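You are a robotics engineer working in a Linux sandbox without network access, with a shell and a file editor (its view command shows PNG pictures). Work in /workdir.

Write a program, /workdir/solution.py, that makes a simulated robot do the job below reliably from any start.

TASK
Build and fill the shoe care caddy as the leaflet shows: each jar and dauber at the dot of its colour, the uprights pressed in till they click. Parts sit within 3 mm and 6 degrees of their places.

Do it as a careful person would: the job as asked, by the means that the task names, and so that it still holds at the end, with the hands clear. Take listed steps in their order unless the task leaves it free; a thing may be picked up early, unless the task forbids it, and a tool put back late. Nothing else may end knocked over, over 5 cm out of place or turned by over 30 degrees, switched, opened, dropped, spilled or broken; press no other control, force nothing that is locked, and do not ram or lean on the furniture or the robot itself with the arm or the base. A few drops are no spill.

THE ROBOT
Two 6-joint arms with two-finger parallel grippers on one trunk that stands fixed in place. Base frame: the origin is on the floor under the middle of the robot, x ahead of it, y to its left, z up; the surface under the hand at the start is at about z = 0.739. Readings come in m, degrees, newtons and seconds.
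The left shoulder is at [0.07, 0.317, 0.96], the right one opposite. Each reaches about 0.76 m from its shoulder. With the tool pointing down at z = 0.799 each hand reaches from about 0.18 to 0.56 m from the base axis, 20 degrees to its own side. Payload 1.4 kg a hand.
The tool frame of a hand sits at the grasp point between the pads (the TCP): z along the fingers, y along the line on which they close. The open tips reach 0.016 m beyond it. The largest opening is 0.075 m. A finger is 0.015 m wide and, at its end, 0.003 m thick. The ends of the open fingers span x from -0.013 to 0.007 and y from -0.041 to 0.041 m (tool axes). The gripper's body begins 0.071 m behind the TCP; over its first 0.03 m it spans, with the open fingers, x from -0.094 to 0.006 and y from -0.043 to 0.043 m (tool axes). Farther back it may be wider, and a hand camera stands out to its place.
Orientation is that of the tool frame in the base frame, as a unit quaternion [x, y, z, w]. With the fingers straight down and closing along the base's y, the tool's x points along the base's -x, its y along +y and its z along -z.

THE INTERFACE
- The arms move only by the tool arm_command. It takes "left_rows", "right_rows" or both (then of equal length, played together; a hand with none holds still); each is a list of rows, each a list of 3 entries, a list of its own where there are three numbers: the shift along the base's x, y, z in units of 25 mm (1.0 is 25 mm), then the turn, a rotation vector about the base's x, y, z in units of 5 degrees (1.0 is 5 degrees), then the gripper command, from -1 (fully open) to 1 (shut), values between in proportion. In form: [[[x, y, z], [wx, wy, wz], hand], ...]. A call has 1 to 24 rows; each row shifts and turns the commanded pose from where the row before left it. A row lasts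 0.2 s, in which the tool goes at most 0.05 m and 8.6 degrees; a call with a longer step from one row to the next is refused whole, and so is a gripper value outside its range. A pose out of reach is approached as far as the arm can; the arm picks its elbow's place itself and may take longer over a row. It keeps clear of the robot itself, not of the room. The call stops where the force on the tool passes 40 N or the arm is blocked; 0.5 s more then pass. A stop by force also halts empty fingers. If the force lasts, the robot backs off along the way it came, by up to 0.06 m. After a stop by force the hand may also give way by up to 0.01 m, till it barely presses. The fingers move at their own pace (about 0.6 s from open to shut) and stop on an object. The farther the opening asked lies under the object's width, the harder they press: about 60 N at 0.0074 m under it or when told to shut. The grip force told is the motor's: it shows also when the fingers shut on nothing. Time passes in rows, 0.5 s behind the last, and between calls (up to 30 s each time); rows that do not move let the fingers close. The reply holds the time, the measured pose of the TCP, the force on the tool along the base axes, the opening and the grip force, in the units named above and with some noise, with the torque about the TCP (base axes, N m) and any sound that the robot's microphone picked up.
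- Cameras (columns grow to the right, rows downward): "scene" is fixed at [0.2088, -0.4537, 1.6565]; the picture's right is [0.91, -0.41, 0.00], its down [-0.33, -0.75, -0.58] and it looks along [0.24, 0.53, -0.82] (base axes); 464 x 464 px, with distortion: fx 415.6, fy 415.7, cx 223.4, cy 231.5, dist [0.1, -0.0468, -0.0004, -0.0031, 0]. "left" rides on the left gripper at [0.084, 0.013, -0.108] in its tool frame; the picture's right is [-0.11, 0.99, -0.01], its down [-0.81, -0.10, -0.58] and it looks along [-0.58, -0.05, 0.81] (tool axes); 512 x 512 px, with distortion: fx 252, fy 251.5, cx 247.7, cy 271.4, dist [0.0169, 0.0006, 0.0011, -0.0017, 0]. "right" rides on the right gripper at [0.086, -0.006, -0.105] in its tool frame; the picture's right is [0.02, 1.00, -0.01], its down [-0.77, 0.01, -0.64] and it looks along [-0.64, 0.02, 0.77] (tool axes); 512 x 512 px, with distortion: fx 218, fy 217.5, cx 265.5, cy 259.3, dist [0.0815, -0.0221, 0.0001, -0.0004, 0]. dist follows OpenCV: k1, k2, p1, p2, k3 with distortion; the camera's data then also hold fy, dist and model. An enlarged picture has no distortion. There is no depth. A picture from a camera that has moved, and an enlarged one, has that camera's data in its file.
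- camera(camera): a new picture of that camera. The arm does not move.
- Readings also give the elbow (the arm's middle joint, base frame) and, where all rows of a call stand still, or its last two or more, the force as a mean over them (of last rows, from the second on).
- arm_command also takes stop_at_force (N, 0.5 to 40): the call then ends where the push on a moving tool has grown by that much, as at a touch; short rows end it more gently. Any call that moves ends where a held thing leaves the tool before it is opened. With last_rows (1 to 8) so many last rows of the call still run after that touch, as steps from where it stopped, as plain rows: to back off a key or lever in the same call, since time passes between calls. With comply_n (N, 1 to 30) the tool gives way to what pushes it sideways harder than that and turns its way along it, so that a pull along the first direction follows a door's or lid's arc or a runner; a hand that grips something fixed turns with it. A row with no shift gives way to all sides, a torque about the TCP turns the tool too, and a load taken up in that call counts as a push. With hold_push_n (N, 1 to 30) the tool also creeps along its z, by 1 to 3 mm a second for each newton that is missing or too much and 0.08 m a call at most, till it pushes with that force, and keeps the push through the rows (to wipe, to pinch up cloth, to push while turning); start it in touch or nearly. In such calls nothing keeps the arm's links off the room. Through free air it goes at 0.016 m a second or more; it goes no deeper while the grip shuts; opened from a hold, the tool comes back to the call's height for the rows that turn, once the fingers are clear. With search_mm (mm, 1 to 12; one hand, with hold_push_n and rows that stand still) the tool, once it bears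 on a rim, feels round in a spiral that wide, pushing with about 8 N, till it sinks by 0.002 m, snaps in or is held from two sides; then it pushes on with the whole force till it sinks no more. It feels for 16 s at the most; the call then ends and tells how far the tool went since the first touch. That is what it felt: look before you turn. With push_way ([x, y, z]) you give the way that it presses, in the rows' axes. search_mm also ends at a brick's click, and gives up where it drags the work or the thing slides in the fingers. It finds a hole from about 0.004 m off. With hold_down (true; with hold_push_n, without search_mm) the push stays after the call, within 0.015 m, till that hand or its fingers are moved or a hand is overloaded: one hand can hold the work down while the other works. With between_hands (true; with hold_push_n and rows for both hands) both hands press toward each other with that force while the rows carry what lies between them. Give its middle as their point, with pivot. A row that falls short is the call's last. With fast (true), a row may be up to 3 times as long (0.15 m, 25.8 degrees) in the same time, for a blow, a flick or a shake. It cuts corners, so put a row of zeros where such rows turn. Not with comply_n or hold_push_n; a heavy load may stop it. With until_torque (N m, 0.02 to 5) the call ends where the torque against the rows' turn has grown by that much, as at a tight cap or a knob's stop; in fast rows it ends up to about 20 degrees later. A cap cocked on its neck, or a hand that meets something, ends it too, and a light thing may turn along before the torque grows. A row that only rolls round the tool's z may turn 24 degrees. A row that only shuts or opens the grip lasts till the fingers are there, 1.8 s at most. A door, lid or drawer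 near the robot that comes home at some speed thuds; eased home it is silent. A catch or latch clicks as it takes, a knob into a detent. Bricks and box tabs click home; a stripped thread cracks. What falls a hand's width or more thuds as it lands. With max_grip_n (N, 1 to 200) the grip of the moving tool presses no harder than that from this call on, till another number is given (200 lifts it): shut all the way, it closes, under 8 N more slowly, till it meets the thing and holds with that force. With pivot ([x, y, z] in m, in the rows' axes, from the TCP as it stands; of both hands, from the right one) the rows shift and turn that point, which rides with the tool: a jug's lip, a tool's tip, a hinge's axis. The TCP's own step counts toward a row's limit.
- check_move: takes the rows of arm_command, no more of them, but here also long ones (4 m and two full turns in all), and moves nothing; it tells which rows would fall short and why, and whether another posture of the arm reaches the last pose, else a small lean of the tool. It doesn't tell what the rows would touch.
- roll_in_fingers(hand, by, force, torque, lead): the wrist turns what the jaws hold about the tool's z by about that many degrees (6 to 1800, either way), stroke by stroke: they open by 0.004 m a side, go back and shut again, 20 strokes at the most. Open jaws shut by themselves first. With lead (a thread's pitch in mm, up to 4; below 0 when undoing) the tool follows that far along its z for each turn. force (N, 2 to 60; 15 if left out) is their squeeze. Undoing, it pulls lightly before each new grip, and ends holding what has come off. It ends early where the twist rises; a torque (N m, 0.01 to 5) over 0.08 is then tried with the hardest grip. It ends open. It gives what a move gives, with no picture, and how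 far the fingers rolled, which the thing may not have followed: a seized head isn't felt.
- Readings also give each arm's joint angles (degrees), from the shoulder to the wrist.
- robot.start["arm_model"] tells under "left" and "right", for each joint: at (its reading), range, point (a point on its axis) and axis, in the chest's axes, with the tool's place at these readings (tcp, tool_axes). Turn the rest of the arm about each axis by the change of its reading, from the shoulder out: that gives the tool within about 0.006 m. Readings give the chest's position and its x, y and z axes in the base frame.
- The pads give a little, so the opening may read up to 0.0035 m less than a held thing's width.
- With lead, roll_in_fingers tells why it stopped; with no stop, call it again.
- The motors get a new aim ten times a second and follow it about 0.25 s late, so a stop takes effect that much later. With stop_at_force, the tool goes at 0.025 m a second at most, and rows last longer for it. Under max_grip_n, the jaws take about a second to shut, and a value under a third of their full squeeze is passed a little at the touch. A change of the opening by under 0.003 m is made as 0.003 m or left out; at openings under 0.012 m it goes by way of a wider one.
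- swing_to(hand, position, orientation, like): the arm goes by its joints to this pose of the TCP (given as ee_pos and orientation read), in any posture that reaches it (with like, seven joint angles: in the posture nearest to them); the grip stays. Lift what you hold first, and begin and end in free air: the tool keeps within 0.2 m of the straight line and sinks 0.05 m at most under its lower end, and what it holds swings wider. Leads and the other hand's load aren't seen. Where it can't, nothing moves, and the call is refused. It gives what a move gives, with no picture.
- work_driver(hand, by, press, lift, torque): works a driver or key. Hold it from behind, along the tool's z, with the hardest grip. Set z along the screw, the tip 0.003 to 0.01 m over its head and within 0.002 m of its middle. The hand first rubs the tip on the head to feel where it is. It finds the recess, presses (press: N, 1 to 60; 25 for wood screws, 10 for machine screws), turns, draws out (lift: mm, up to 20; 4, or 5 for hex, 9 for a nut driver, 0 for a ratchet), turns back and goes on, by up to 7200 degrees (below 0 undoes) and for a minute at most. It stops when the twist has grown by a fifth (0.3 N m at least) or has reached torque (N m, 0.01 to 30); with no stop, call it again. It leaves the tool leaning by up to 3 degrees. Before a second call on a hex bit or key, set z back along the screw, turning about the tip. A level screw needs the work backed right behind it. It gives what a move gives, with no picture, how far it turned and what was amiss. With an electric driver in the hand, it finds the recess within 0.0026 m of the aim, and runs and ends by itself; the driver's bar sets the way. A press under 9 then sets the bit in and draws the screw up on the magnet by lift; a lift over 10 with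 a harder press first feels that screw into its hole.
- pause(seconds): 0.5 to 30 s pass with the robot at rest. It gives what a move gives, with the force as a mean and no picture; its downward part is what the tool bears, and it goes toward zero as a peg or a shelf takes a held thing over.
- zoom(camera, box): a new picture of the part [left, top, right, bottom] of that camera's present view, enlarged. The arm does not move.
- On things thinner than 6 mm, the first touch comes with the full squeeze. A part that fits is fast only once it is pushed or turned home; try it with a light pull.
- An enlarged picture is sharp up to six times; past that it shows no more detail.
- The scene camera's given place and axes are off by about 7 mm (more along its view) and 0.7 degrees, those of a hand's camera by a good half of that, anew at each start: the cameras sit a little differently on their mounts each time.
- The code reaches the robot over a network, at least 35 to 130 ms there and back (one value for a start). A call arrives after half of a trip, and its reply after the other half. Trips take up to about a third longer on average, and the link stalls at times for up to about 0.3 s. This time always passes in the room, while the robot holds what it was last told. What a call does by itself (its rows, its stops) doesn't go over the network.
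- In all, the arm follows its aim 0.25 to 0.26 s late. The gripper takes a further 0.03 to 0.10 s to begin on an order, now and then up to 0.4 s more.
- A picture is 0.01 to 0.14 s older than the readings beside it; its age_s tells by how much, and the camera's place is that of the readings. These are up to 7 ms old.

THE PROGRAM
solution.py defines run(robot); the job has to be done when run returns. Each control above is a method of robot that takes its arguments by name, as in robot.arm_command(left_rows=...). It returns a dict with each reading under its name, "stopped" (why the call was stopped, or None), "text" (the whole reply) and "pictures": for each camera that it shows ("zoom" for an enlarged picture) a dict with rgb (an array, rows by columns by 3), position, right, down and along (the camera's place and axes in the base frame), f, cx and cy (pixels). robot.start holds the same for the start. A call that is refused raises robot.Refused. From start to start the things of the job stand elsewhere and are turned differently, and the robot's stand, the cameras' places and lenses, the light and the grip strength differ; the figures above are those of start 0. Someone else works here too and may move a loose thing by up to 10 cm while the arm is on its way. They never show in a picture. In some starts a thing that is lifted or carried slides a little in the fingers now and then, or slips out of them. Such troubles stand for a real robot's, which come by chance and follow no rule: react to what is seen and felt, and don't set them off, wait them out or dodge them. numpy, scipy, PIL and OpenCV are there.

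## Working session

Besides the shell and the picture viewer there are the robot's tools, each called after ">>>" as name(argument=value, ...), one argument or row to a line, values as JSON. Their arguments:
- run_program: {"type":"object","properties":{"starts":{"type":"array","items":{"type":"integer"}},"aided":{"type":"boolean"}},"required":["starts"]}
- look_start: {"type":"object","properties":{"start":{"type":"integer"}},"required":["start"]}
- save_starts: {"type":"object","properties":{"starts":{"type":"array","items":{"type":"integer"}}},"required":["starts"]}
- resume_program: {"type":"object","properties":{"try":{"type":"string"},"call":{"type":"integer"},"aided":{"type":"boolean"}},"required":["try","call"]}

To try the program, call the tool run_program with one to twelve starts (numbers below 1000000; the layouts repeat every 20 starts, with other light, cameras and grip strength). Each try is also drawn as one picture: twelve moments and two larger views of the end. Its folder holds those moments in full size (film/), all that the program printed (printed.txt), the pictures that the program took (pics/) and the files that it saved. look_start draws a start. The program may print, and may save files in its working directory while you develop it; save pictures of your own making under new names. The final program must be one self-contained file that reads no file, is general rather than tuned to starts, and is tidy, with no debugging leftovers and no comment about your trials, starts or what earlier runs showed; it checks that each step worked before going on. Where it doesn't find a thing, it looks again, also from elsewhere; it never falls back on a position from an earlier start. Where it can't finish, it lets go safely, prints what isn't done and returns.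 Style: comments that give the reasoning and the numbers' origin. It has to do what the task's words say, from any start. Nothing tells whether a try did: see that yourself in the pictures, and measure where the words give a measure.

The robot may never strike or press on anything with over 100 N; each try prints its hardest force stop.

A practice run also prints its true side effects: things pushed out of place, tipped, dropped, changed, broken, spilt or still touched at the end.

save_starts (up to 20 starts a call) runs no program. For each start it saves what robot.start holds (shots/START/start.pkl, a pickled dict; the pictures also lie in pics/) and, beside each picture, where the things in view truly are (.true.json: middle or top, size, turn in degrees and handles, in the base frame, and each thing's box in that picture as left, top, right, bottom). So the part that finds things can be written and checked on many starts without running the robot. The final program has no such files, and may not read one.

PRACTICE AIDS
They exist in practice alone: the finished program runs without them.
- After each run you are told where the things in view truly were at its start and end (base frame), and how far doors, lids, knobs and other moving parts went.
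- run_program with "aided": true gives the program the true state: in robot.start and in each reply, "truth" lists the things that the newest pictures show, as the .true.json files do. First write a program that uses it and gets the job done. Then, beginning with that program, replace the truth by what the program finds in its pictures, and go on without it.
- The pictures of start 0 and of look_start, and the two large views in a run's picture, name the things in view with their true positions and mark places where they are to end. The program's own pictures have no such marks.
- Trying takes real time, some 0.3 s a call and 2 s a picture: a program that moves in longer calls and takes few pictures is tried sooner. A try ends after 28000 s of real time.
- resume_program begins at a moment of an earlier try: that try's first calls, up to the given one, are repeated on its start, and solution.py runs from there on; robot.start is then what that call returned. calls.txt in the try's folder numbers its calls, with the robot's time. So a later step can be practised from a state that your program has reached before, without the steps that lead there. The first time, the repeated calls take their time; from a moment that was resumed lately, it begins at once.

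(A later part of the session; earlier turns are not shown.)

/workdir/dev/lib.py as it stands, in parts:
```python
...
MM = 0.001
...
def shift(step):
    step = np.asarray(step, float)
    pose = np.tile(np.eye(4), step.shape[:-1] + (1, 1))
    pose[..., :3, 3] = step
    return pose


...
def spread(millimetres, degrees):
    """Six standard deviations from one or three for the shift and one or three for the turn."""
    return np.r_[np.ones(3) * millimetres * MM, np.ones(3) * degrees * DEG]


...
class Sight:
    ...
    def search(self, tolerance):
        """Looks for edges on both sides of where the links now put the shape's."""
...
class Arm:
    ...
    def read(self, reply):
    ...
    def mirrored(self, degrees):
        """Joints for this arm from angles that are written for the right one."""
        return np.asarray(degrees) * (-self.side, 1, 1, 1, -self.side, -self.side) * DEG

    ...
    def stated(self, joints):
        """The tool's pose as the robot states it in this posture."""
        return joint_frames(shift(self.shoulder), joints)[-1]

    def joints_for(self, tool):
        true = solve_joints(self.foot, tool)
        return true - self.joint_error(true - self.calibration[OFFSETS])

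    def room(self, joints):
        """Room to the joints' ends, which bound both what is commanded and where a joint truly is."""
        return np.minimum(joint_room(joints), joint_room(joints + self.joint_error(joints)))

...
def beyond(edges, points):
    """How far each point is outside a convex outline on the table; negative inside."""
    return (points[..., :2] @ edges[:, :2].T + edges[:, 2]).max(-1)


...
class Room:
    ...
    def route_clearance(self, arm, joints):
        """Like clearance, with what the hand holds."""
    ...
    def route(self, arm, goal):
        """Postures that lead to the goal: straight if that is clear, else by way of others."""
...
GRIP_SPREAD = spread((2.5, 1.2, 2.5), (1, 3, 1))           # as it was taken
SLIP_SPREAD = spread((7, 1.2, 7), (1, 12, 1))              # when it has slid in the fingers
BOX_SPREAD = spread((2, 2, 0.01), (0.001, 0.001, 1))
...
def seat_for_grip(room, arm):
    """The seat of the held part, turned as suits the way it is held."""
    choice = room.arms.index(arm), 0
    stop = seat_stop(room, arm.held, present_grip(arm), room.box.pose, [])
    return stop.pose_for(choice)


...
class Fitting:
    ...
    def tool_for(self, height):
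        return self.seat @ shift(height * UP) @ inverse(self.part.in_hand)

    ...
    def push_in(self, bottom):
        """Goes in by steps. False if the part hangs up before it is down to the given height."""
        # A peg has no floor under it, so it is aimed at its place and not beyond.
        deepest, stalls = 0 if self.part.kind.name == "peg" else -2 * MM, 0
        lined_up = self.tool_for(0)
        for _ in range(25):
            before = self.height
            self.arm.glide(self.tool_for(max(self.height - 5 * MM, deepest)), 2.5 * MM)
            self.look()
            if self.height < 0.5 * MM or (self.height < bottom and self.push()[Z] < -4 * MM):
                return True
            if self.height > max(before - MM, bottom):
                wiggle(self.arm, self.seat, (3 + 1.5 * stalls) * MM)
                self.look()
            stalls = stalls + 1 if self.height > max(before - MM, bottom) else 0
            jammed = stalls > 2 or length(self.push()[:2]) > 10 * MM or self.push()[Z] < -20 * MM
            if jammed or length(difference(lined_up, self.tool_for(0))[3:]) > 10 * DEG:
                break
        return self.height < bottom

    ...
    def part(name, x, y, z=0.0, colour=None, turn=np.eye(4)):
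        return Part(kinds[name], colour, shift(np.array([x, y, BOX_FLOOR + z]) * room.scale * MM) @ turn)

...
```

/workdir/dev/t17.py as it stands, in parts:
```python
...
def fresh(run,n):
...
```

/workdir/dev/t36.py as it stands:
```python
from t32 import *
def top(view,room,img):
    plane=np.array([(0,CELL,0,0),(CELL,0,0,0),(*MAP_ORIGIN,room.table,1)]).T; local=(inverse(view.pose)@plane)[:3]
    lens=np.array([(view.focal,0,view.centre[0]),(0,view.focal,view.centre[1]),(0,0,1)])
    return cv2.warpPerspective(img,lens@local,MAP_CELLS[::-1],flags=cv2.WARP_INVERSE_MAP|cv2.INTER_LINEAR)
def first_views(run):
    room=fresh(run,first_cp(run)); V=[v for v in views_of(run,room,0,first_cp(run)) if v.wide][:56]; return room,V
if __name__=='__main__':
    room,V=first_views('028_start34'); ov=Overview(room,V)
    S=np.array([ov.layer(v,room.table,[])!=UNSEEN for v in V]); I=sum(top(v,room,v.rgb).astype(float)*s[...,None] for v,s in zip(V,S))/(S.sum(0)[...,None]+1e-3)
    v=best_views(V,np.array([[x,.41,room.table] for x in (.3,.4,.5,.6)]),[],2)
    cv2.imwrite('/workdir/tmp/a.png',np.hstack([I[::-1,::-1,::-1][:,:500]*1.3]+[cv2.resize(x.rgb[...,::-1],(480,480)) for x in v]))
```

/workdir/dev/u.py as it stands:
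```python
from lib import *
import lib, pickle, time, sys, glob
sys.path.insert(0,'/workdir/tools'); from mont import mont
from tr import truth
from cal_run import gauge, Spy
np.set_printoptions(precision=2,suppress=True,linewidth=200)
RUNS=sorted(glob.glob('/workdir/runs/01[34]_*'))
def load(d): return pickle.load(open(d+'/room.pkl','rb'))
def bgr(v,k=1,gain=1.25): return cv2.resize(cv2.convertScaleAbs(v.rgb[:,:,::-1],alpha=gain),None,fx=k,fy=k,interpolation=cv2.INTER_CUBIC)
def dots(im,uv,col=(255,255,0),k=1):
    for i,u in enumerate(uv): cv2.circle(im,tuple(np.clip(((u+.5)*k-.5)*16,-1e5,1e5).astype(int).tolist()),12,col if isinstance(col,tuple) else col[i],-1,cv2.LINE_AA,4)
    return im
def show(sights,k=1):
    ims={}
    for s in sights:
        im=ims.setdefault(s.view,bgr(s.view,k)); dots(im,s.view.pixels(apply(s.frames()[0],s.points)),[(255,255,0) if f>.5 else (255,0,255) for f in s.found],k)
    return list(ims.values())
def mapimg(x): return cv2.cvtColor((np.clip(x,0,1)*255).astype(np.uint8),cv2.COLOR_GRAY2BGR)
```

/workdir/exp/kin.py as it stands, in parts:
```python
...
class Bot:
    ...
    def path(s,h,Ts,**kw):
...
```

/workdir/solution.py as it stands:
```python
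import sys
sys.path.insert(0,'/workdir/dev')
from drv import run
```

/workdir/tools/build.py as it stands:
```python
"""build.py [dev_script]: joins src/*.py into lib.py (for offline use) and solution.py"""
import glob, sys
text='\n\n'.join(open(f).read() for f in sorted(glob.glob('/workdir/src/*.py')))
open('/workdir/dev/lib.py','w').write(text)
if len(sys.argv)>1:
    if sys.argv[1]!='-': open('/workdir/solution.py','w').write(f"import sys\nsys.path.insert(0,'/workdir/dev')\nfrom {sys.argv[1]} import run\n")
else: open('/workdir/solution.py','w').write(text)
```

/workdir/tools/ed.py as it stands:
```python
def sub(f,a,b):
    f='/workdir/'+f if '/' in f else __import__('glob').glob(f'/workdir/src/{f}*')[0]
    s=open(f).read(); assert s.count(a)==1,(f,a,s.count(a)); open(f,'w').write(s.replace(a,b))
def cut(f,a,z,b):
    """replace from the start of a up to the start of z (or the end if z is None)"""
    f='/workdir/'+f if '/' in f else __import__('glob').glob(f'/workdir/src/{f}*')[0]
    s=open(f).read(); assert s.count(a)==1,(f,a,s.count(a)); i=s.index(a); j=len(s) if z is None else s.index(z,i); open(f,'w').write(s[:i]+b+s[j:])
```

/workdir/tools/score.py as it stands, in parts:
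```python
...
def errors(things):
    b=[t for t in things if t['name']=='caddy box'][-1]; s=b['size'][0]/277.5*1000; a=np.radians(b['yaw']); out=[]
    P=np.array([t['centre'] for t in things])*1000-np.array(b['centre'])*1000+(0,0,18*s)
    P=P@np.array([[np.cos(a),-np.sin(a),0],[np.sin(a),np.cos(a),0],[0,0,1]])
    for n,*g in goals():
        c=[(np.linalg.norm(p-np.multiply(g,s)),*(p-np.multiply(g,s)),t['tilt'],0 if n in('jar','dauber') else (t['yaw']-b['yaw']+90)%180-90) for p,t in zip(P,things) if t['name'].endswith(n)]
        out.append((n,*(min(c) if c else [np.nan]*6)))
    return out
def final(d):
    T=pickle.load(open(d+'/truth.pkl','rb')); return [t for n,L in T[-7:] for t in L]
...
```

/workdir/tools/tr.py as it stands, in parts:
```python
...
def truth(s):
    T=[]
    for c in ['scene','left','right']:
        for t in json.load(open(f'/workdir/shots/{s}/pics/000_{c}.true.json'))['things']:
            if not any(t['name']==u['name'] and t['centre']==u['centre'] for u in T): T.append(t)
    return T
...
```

```bash
cd /workdir; cat tools/score.py; python - <<'E'
import pickle
T=pickle.load(open('runs/041_start64/truth.pkl','rb'))
for k,L in T[-3:]:
    for t in L:
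        if t['name']=='peg': print({a:b for a,b in t.items() if a!='box'})
    break
E
```

```text
"""score.py run...: true end errors in the box frame (aided drv runs)"""
import pickle,sys,glob,numpy as np
def goals():
    G=[('long divider',0,-8,21.7),('brush',0,24.8,30.3),('bar',0,-8,130.5)]
    for s in(-1,1): G+=[('short divider',s*33.7,-37.2,21.7),('upright',s*121,-8,83.1),('peg',s*121,-14.65,144.3)]
    for x in(-67.45,0,67.45): G+=[('jar',x,-41.1,30.5),('dauber',x,67.9,57)]
    return G
def errors(things):
    b=[t for t in things if t['name']=='caddy box'][-1]; s=b['size'][0]/277.5*1000; a=np.radians(b['yaw']); out=[]
    P=np.array([t['centre'] for t in things])*1000-np.array(b['centre'])*1000+(0,0,18*s)
    P=P@np.array([[np.cos(a),-np.sin(a),0],[np.sin(a),np.cos(a),0],[0,0,1]])
    for n,*g in goals():
        c=[(np.linalg.norm(p-np.multiply(g,s)),*(p-np.multiply(g,s)),t['tilt'],0 if n in('jar','dauber') else (t['yaw']-b['yaw']+90)%180-90) for p,t in zip(P,things) if t['name'].endswith(n)]
        out.append((n,*(min(c) if c else [np.nan]*6)))
    return out
def final(d):
    T=pickle.load(open(d+'/truth.pkl','rb')); return [t for n,L in T[-7:] for t in L]
if __name__=='__main__':
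    for d in sorted(x for a in sys.argv[1:] for x in glob.glob('/workdir/runs/'+a+'*')):
        print(d[14:],*['%s%.1f'%(n[:2],e)+('!t%d,y%d'%(t,y) if max(t*(n!='peg'),abs(y))>3 else '') for n,e,_,_,_,t,y in errors(final(d)) if e<30])
{'name': 'peg', 'centre': [0.525, 0.017, 0.888], 'size': [0.017, 0.061, 0.017], 'yaw': 24.0, 'tilt': 34, 'foot_top_z': [0.875, 0.902]}
{'name': 'peg', 'centre': [0.301, -0.11, 0.888], 'size': [0.017, 0.061, 0.017], 'yaw': 29.0, 'tilt': 12, 'foot_top_z': [0.876, 0.9]}
```

```bash
cd /workdir; cat > tmp/s.py <<'E'
import sys; sys.path.insert(0,'tools')
from score import *
np.set_printoptions(precision=1,suppress=True,linewidth=200)
R={}
for d in sorted(x for a in sys.argv[1:] for x in glob.glob('/workdir/runs/'+a+'*')):
    for n,e,x,y,z,t,yaw in errors(final(d)):
        if e<6: R.setdefault(n,[]).append((x,y,z,e,yaw))
for n,v in R.items(): v=np.array(v); print('%-14s'%n,len(v),'mean',v.mean(0),'sd',v.std(0),'max',np.abs(v).max(0))
E
python tmp/s.py 032 033 041; ls start0/pics; tools/P 041_start64 1 1 w1466 w1531
```

```text
long divider   26 mean [-0.1  0.   0.2  1.  -0. ] sd [0.7 0.6 0.4 0.3 0.2] max [1.3 1.1 1.2 1.6 1. ]
brush          23 mean [-0.1  0.2  0.2  1.1  0.2] sd [0.9 0.8 0.4 0.6 0.6] max [2.  1.8 0.8 2.5 1. ]
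bar            21 mean [-0.   0.1  0.4  0.9  0.1] sd [0.6 0.4 0.4 0.3 0.3] max [1.  1.  1.3 1.5 1. ]
short divider  51 mean [-0.1 -0.   0.2  0.9  0. ] sd [0.6 0.6 0.4 0.4 0.4] max [1.3 1.5 1.2 1.6 1. ]
upright        44 mean [-0.1  0.  -0.1  1.   0.2] sd [0.5 0.8 0.5 0.3 0.4] max [1.3 1.5 1.  1.7 1. ]
peg            39 mean [-0.1  0.3 -1.   1.5 -0.7] sd [0.6 1.  0.3 0.5 2. ] max [1.3 2.4 1.8 2.7 6. ]
jar            70 mean [-0.1 -0.2  0.1  1.1  0. ] sd [1.  0.7 0.4 0.6 0. ] max [2.8 2.1 0.7 3.4 0. ]
dauber         66 mean [-0.2 -0.2  0.   1.   0. ] sd [0.7 0.6 0.5 0.4 0. ] max [2.3 1.3 0.8 2.3 0. ]
000_left.json
000_left.png
000_right.json
000_right.png
000_scene.json
000_scene.png
```

View /workdir/tmp/a.png

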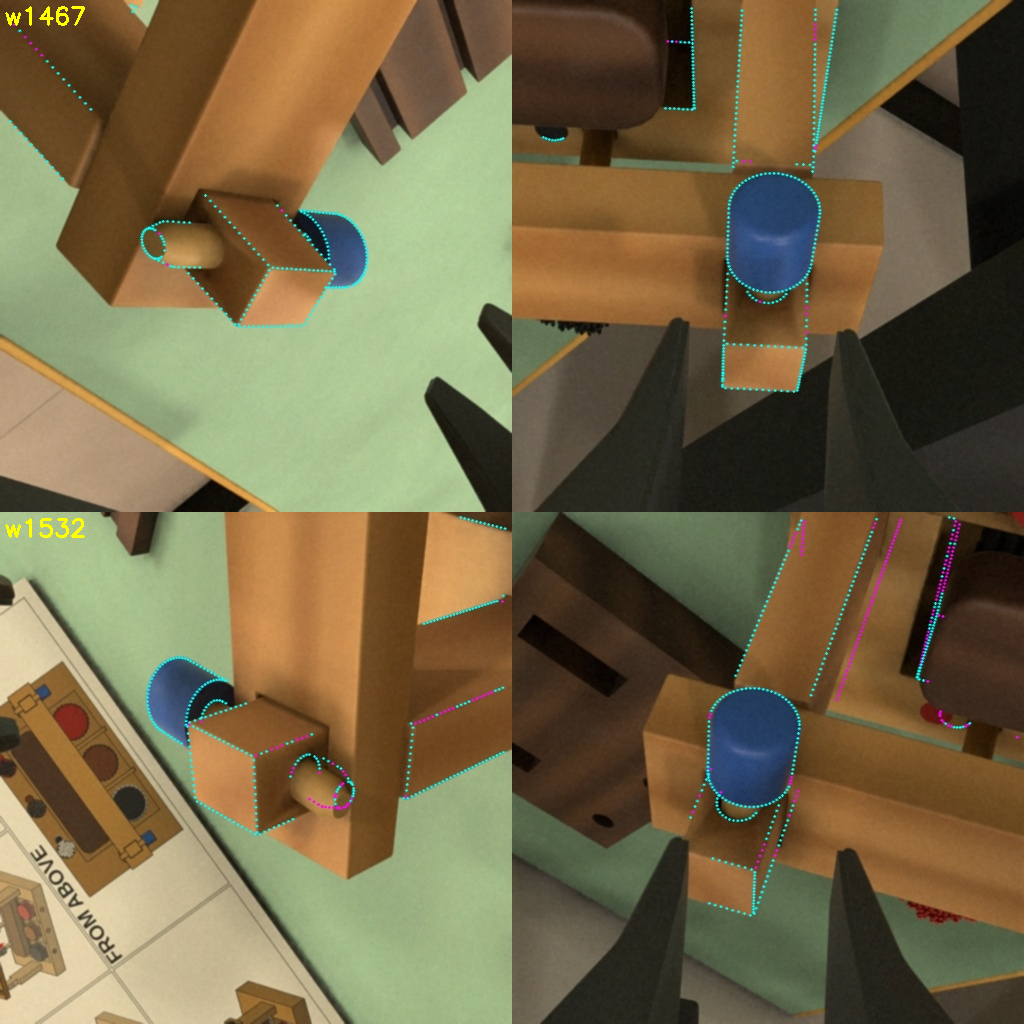

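```bash
cd /workdir; python - <<'E'
import glob,re,numpy as np
np.set_printoptions(precision=1,suppress=True,linewidth=200)
A=[]
for f in sorted(glob.glob('runs/03[23]*/log.txt')+glob.glob('runs/041*/log.txt')):
    for blk in open(f).read().split('CHECKPOINT')[1:]:
        if ' peg ' in blk[:20]:
            m=re.search(r'off \S+ \S+ (\S+) .*\n +\d+ off \S+ \S+ (\S+) .*push \S+ \S+ (\S+) m.*\n(?:!!.*\n)*SEATED \S+ \[(.*)\]',blk)
            if m: A.append([float(m[1]),float(m[2]),float(m[3]),float(m[4].split()[2])])
A=np.array(A); print(A[np.argsort(A[:,3])].T)
E
tools/L 041_start73 913 1017 | cut -c1-110 | head -20;  tools/L 041_start74 800 1020 | grep -v " off " | cut -c1-110
```

```text
[[ 0.7 -0.5  0.7  2.2  2.9  2.   2.   1.3  3.9  0.8  1.2  2.5  5.7  5.   0.8  1.2  1.   3.9  4.7  2.   4.2  1.5  3.1  5.2  6.1  0.6  2.   0.5  0.6  7.8  2.3  1.7  5.   5.1  0.8  2.3  5.5  5.6]
 [-0.8 -0.7 -1.  -1.6 -2.  -1.4 -1.2 -2.2 -1.2 -1.1 -0.2 -1.2 -0.4 -0.8 -0.6 -0.5 -0.8 -0.1 -0.6 -1.  -0.5 -0.5 -0.   0.5 -0.1  0.1 -0.3 -0.1 -0.4  0.5 -0.2 -0.4  0.1 -0.1 -0.1  0.2  0.1  0.3]
 [-2.  -1.   0.   1.  -2.   0.  -2.   0.   0.  -0.  -2.  -2.  -0.  -2.   0.   1.  -3.   1.   0.  -0.  -2.  -0.  -1.  -0.  -3.  -0.  -1.   1.  -2.  -1.   0.  -2.  -1.  -0.  -4.   1.  -2.  -1. ]
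 [-2.1 -2.  -1.9 -1.8 -1.5 -1.5 -1.1 -1.1 -0.9 -0.9 -0.8 -0.8 -0.7 -0.7 -0.6 -0.6 -0.5 -0.5 -0.5 -0.5 -0.4 -0.4 -0.4 -0.3 -0.2 -0.2 -0.2 -0.2 -0.2 -0.1 -0.1  0.   0.2  0.2  0.4  0.5  0.7  1.1]]
CHECKPOINT 913 peg cpu 264
PLAN 3.5 right False
LAST LOOK 1.0 [ 0.7 -1. 0.7 0. 0.1 0.1]
Trouble: something holds the right hand back.
CHECKPOINT 962 peg cpu 274
PLAN 3.8 right False
LAST LOOK 1.0 [ 0.9 1.1 -0.3 -0.1 -0.1 0.5]
GRASP 13.5 15.0
 987 off 1.0 0.6 49.0 rot 0.1 0.5 -0.0 push 0 0 0 m 98 94 97 85 95 91
 991 off 0.2 -0.5 34.0 rot -0.1 -0.1 -0.0 push 0 1 -0 m 93 93 97 88 95 90
 994 off -0.8 -0.6 29.4 rot -0.1 -0.2 -0.0 push 1 1 -0 m 92 95 98 87 99 87
 997 off -0.1 0.6 24.8 rot -0.1 0.0 0.0 push 1 0 -0 m 98 95 97 83 99 83
 1000 off 0.1 0.1 19.6 rot 0.2 0.2 -0.0 push 1 0 -0 m 99 95 94 82 99 86
 1003 off -0.5 -0.1 14.8 rot 0.2 -0.3 0.0 push 1 0 -0 m 98 95 90 81 99 89
 1006 off 0.0 0.3 10.2 rot -0.1 0.1 0.0 push 1 -0 -1 m 99 98 95 82 99 91
 1009 off 0.2 -0.6 5.7 rot -0.3 0.1 0.0 push 1 0 -1 m 98 89 95 84 99 87
 1012 off 0.3 -0.6 -0.4 rot 0.1 -0.2 0.0 push 1 1 -0 m 99 92 96 85 99 88
SEATED 0.9 [ 0.6 -0.6 -0.7 -0.5 -1.9 -0. ]
CHECKPOINT 1017 peg cpu 278
PLAN 3.3 right False
SEATED 0.91 [ 0.1 0. 0.4 0.3 -0.9 0. ]
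CHECKPOINT 856 brown dauber cpu 345
PLAN 0.8 left False
LAST LOOK 0.8 [-1.4 3.3 0.1 -0.5 -0.1 0. ]
GRASP 0.0 24.7
Trouble: the jaws closed to 0 mm, which is not the brown dauber.
CLOSE brown dauber 0.93 [-9. -5. -0.]
CHECKPOINT 908 brown dauber cpu 358
PLAN 0.9 left False
LAST LOOK 0.96 [ 0.6 1.4 0.3 -0.1 -1. 0. ]
GRASP 23.0 24.7
SEATED 0.85 [ 0.5 0.1 0.1 0.1 0.4 -0. ]
CHECKPOINT 966 red dauber cpu 364
PLAN 0.9 left False
LAST LOOK 0.87 [-3.7 15.4 0.2 -0.2 -0.8 0. ]
Trouble: the red dauber is not where it was.
CLOSE red dauber 0.9 [ -2. -15. 0.]
CHECKPOINT 1005 red dauber cpu 378
PLAN 0.9 left False
LAST LOOK 0.95 [ 0. -0. -0.3 -0.3 0.1 -0. ]
GRASP 23.2 24.7
```

```bash
cd /workdir; cat tools/hist.py | head -5; python - <<'E'
import pickle
T=pickle.load(open('runs/041_start74/truth.pkl','rb')); last={}
for k,L in T:
    for t in L:
        if t['name'] in('brown cream dauber','red cream dauber') and k<1000:
            c=(t['centre'],t['tilt'])
            if last.get(t['name'])!=c and (k<915 or 'red' in t['name']): print(k,t['name'][:3],c)
            last[t['name']]=c
E
cd dev; python mv.py 041_start74 857 870 | cut -c1-170;  python mv.py 041_start73 914 926 | cut -c1-170
```

```text
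"""hist.py run name...: how the true pose of things changed over the calls"""
import pickle,sys,glob
d=sorted(glob.glob('/workdir/runs/'+sys.argv[1]+'*'))[0]; T=pickle.load(open(d+'/truth.pkl','rb'))
for name in sys.argv[2:]:
    seen=[]; print(name,end=': ')
1 bro ([0.471, 0.286, 0.789], 0)
1 red ([0.446, 0.238, 0.789], 0)
668 bro ([0.47, 0.286, 0.789], 0)
668 red ([0.445, 0.238, 0.789], 0)
705 bro ([0.466, 0.285, 0.789], 4)
715 bro ([0.465, 0.284, 0.789], 7)
802 red ([0.444, 0.238, 0.789], 0)
872 bro ([0.458, 0.28, 0.789], 7)
872 red ([0.438, 0.234, 0.789], 1)
873 red ([0.439, 0.234, 0.789], 0)
874 bro ([0.457, 0.281, 0.789], 7)
874 red ([0.438, 0.234, 0.789], 0)
041_start74
857 r 18 q 10 -12 13 76 0 0 lead 0 0 -1 1 0 0 F2  arms 225 -57 -1 stand 110 -9 tcp 264 -270 1025
858 l 13 q 0 37 -8 58 5 -45 lead 0 0 0 0 0 0 F3  arms 419 -1 -18 stand 96 3 tcp 462 274 865
860 l 3 q 0 37 -7 57 5 -45 lead 0 0 -1 0 0 0 F3  arms 428 -1 -18 stand 96 3 tcp 462 282 862
861 l 3 q 0 37 -8 57 4 -44 lead 0 0 -1 1 0 0 F1  arms 426 -1 -18 stand 96 3 tcp 462 279 863
862 l 4 q 0 38 -6 54 4 -44 lead 0 0 0 0 0 0 F1  arms 434 -1 -18 stand 92 3 tcp 466 280 845
863 l 3 q 0 39 -4 51 4 -44 lead 0 0 -1 0 0 0 F1  arms 440 -1 -18 stand 89 3 tcp 466 282 830
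864 l 3 q 0 40 -4 49 4 -44 lead 0 1 -1 1 0 0 F2  arms 444 -1 -18 stand 87 3 tcp 466 283 822
865 l 3 q 0 41 -4 49 4 -44 lead 0 1 -2 1 0 0 F1  arms 445 -1 -18 stand 87 3 tcp 465 284 819
866 l 3 q 0 41 -5 50 4 -44 lead 0 0 -1 1 0 0 F1  arms 446 -1 -18 stand 85 3 tcp 467 284 819
867 l 3 q 0 41 -5 50 4 -44 lead 0 0 -1 1 0 0 F0  arms 445 -1 -18 stand 85 3 tcp 467 284 819
868 l 3 q 0 41 -5 50 4 -44 lead 0 0 -1 0 0 0 F3  arms 444 -1 -18 stand 85 3 tcp 466 282 819
869 l 3 q 0 41 -5 50 4 -44 lead 0 0 0 0 0 0 F1  arms 446 -1 -18 stand 85 3 tcp 467 284 819
870 l 3 q 0 41 -5 50 4 -44 lead 0 -1 0 0 0 0 F1  arms 446 -1 -18 stand 85 3 tcp 467 284 819
041_start73
914 l 12 q -10 -12 14 75 0 0 lead 1 0 -2 1 0 0 F3  arms 233 -11 -18 stand 116 -11 tcp 270 261 1023
915 r 19 q 5 63 -39 48 0 46 lead 0 0 0 0 0 0 F9  arms 425 5 -20 stand 89 3 tcp 605 -208 799
916 r 3 q 5 63 -39 47 0 47 lead 0 0 0 0 0 0 F1  arms 427 5 -20 stand 90 3 tcp 606 -211 798
918 r 4 q 5 68 -43 47 0 47 lead 0 1 -1 1 0 0 F1  arms 428 5 -20 stand 97 3 tcp 614 -210 773
919 r 3 q 5 71 -47 48 0 47 lead 0 1 -1 1 0 0 F3  arms 429 5 -20 stand 101 3 tcp 618 -210 765
920 r 3 q 5 73 -50 49 0 46 lead 0 0 1 -1 0 0 F7  arms 430 5 -20 stand 103 3 tcp 622 -209 761
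921 r 3 q 5 72 -48 47 0 46 lead 0 1 0 0 0 0 F7  arms 430 5 -20 stand 103 3 tcp 622 -209 759
922 r 3 q 5 73 -51 49 0 47 lead 0 0 2 -2 -1 0 F4  arms 431 5 -20 stand 104 3 tcp 623 -210 760
923 r 3 q 5 73 -50 49 0 47 lead 0 0 3 -2 -1 0 F5  arms 430 5 -20 stand 103 3 tcp 623 -209 760
924 r 3 q 5 73 -49 48 0 47 lead 0 1 2 -2 -1 0 F5  arms 431 5 -20 stand 103 3 tcp 623 -210 760
925 r 3 q 5 72 -48 47 0 46 lead 0 1 2 -1 -1 0 F5  arms 430 5 -20 stand 102 3 tcp 623 -209 760
926 r 3 q 5 72 -48 47 0 47 lead 0 2 1 0 -1 0 F5  arms 429 5 -20 stand 102 3 tcp 623 -209 759
```

```bash
cd /workdir; tools/L 041_start64 1205 1345 | cut -c1-100; cd dev; python mv.py 041_start64 1216 1250 | cut -c1-110 | awk 'NR%2==0'; python ../tools/hist.py 041_start64 'handle bar' | cut -c1-1500
```

```text
CHECKPOINT 1205 bar cpu 405
PLAN 9.1 left False
HANDOVER [inf inf]
LAST LOOK 0.92 [-5.2 -0.8 0.7 -0.1 0.1 -0.1]
GRASP 39.4 38.3
 1236 off 2.0 -0.6 61.7 rot -2.3 -1.0 -0.1 push 0 0 0 m 60 88 89 - 82 - 96 -
 1247 off 1.8 -8.1 42.5 rot -4.2 -0.2 -0.1 push -1 -0 -3 m 67 91 88 - 76 - 95 93
!! 1248 heard: pop, pop
!! 1249 heard: snap, snap
Trouble: something holds the left hand back.
CHECKPOINT 1272 bar cpu 440
PLAN 6.8 left True
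CLOSE bar 0.94 [ 2. -1. -0.]
CHECKPOINT 1288 bar cpu 449
PLAN 2.4 right False
LAST LOOK 0.99 [-0.1 0.7 0.9 0.2 0. -0.2]
GRASP 37.7 38.3
Trouble: there is no clear way for the right arm.
Trouble: there is no clear way for the right arm.
CHECKPOINT 1341 bar cpu 488
PLAN 0.7 right False
1216 l 3 q -12 75 -52 45 -33 66 lead 0 2 -3 2 0 2 F7  arms 379 5 -18 stand 98 3 tcp 632 102 758
1218 l 3 q -12 75 -50 43 -33 66 lead 0 3 -4 3 0 2 F6  arms 379 5 -18 stand 98 3 tcp 632 102 757
1220 l 3 q -12 75 -51 44 -33 66 lead 0 3 -4 4 0 2 F4  arms 379 5 -18 stand 98 3 tcp 632 102 758
1222 l 1 q -12 75 -51 45 -33 66 lead 0 3 -3 2 0 1 F4  arms 380 5 -18 stand 98 3 tcp 628 103 755
1224 l 3 q -12 75 -51 46 -33 66 lead 0 2 -4 4 0 1 F2 bar arms 379 5 -18 stand 98 3 tcp 625 104 757
1226 l 7 q -12 72 -56 53 -33 66 lead 0 3 -7 3 -1 1 F7 bar arms 377 5 -18 stand 95 3 tcp 627 104 802
1230 r 15 q -15 43 -8 76 63 44 lead 0 0 0 0 1 0 F3  arms 130 -1 11 stand 77 3 tcp 455 -240 957
1232 l 3 q -50 52 -51 86 34 -81 lead 1 1 -3 1 1 2 F7 bar arms 125 11 -1 stand 53 3 tcp 410 -47 941
1234 l 3 q -49 51 -50 85 35 -81 lead 0 0 -3 1 1 2 F6 bar arms 127 11 -1 stand 55 3 tcp 412 -45 943
1238 l 3 q -50 54 -51 85 34 -82 lead 1 2 -6 2 1 2 F2 bar arms 119 11 -1 stand 52 3 tcp 411 -48 926
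1240 l 3 q -49 54 -52 85 34 -81 lead 1 2 -5 2 1 2 F7 bar arms 118 11 -1 stand 54 3 tcp 414 -51 926
1242 l 3 q -49 55 -52 85 34 -81 lead 1 2 -6 3 1 2 F7 bar arms 118 11 -1 stand 54 3 tcp 415 -51 925
1244 l 3 q -49 55 -52 85 34 -81 lead 1 2 -5 2 0 2 F1 bar arms 118 11 -1 stand 54 3 tcp 415 -51 925
1248 l 3 q -50 59 -60 85 36 -81 lead 1 7 -7 2 -1 1 F10 bar arms 107 11 -1 stand 64 3 tcp 430 -65 923
handle bar: 1 699 125 744 t0; 1080 645 251 744 t0; 1094 659 232 744 t0; 1110 670 241 744 t0; 1129 634 108 744 t0; 1225 624 111 753 t3; 1226 634 107 787 t0; 1227 507 67 978 t17; 1228 443 -26 984 t17; 1229 405 -40 928 t13; 1231 411 -45 934 t13; 1237 411 -40 919 t11; 1239 416 -47 916 t12; 1248 433 -60 916 t11; 1250 432 -66 909 t12; 1251 364 179 1082 t14; 1252 268 258 1018 t24; 1274 321 234 816 t12; 1275 317 228 791 t5; 1276 315 226 754 t4; 1277 317 226 748 t2; 1308 313 219 748 t2; 1309 313 218 760 t2; 1310 316 225 784 t0; 1317 327 -140 1058 t13; 1318 270 -266 1021 t21; 1343 407 -44 927 t2; 1348 411 -39 917 t0; 1367 410 -42 911 t0; 1373 410 -42 902 t0; 1376 410 -41 896 t0; 1379 410 -41 891 t0; 1385 409 -41 881 t0; 1388 409 -41 875 t0; 
```

```bash
cd /workdir; grep -h "^Trouble" runs/03[0-3]*/log.txt runs/041*/log.txt | sed 's/left\|right/X/g; s/black \|brown \|red //; s/row [0-9]*//' | cut -c10-90 | sort | uniq -c | sort -rn; grep -c "no clear way" runs/03*/log.txt runs/04*/log.txt | grep -v ":0"; cd dev; cat > t67.py <<'E'
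from t36 import *
run='041_start64'; room=fresh(run,1288); M=pickle.load(open('/workdir/runs/'+run+'/moves.pkl','rb'))
for arm in room.arms:
    m=[m for m in M if m[0]<=1310 and m[1]==arm.name][-1]; arm.joints=m[5]; arm.width=m[8]; arm.stated_tool=arm.stated(m[4]); print(arm.joints/DEG)
arm=room.arms[1]; part=next(p for p in room.parts if not p.done); arm.held=part; part.in_hand=inverse(arm.tool)@shift(.04*UP)@part.pose
g=arm.joints_for(seat_for_grip(room,arm)@shift((part.kind.entry+HOVER)*UP)@inverse(part.in_hand)); print(g/DEG,room.route_clearance(arm,np.array([arm.joints,g])))
for goal in (g,arm.mirrored(PARKED))*2:
    t=time.time()
    try: r=len(room.route(arm,goal))
    except NoWay: r=None
    print(r,round(time.time()-t,1))
E
python t67.py
```

```text
     23 the X arm was stopped: out of reach.
     23 something holds the X hand back.
      8 there is no way to bring the peg to its place.
      8 there is no way to bring the bar to its place.
      8 the short divider hangs up short of its seat.
      8 the brush is not to be seen.
      7 there is no way to bring the jar to its place.
      7 the jar is not to be seen.
      7 the X arm was stopped: stopped in  (X hand): the arm was blocked; the commanded p
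      4 the X arm was stopped: stopped in  (X hand): the held thing X the tool; the comma
      3 there is no way to bring the long divider to its place.
      2 there is no clear way for the X arm.
      2 the long divider is not to be seen.
      2 the jar is not where it was.
      2 the jar does not sit in its place.
      2 the bar is not where it was X.
      1 the jaws closed to 51 mm, which is not the brush.
      1 the jaws closed to 0 mm, which is not the dauber.
      1 the jar hangs up short of its seat.
      1 the dauber is not where it was.
      1 the brush does not sit in its place.
      1 the box is not where it was.
      1 the bar is not where it was.
      1 the X arm was stopped: stopped in  (X hand): the arm was blocked (hand on somethi
runs/041_start64/log.txt:2
[-10.1 -11.9  12.3  76.9   0.1  -0. ]
[ 61.7  64.1 -40.   36.7  18.3 -28.4]
[37.41 16.15  6.47 34.39 -2.48  9.25] [-0.    0.02]
None 8.8
4 8.2
None 9.2
None 9.6
```

```bash
cd /workdir; cat > tmp/e.py <<'E'
import sys; sys.path.insert(0,'tools')
from ed import *
sub('75','''SLIP_SPREAD = spread((7, 1.2, 7), (1, 12, 1))              # when it has slid in the fingers''','''SLIP_SPREAD = spread((7, 1.2, 7), (4, 12, 1.5))            # when it has slid or cocked in the fingers''')
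sub('75','''        # A peg has no floor under it, so it is aimed at its place and not beyond.
        deepest, stalls = 0 if self.part.kind.name == "peg" else -2 * MM, 0
        lined_up = self.tool_for(0)
''','''        # No floor stops a peg, and the joints slip by half a millimetre too far, so it is aimed short.
        deepest, enough = np.array((0.4, 1.1) if self.part.kind.name == "peg" else (-2, 0.5)) * MM
        lined_up, stalls = self.tool_for(0), 0
''')
sub('75','if self.height < 0.5 * MM or (self.height < bottom','if self.height < enough or (self.height < bottom')
E
python tmp/e.py; python tools/build.py drv; rm -rf runs/02*/pics
```

```text
(no output)
```

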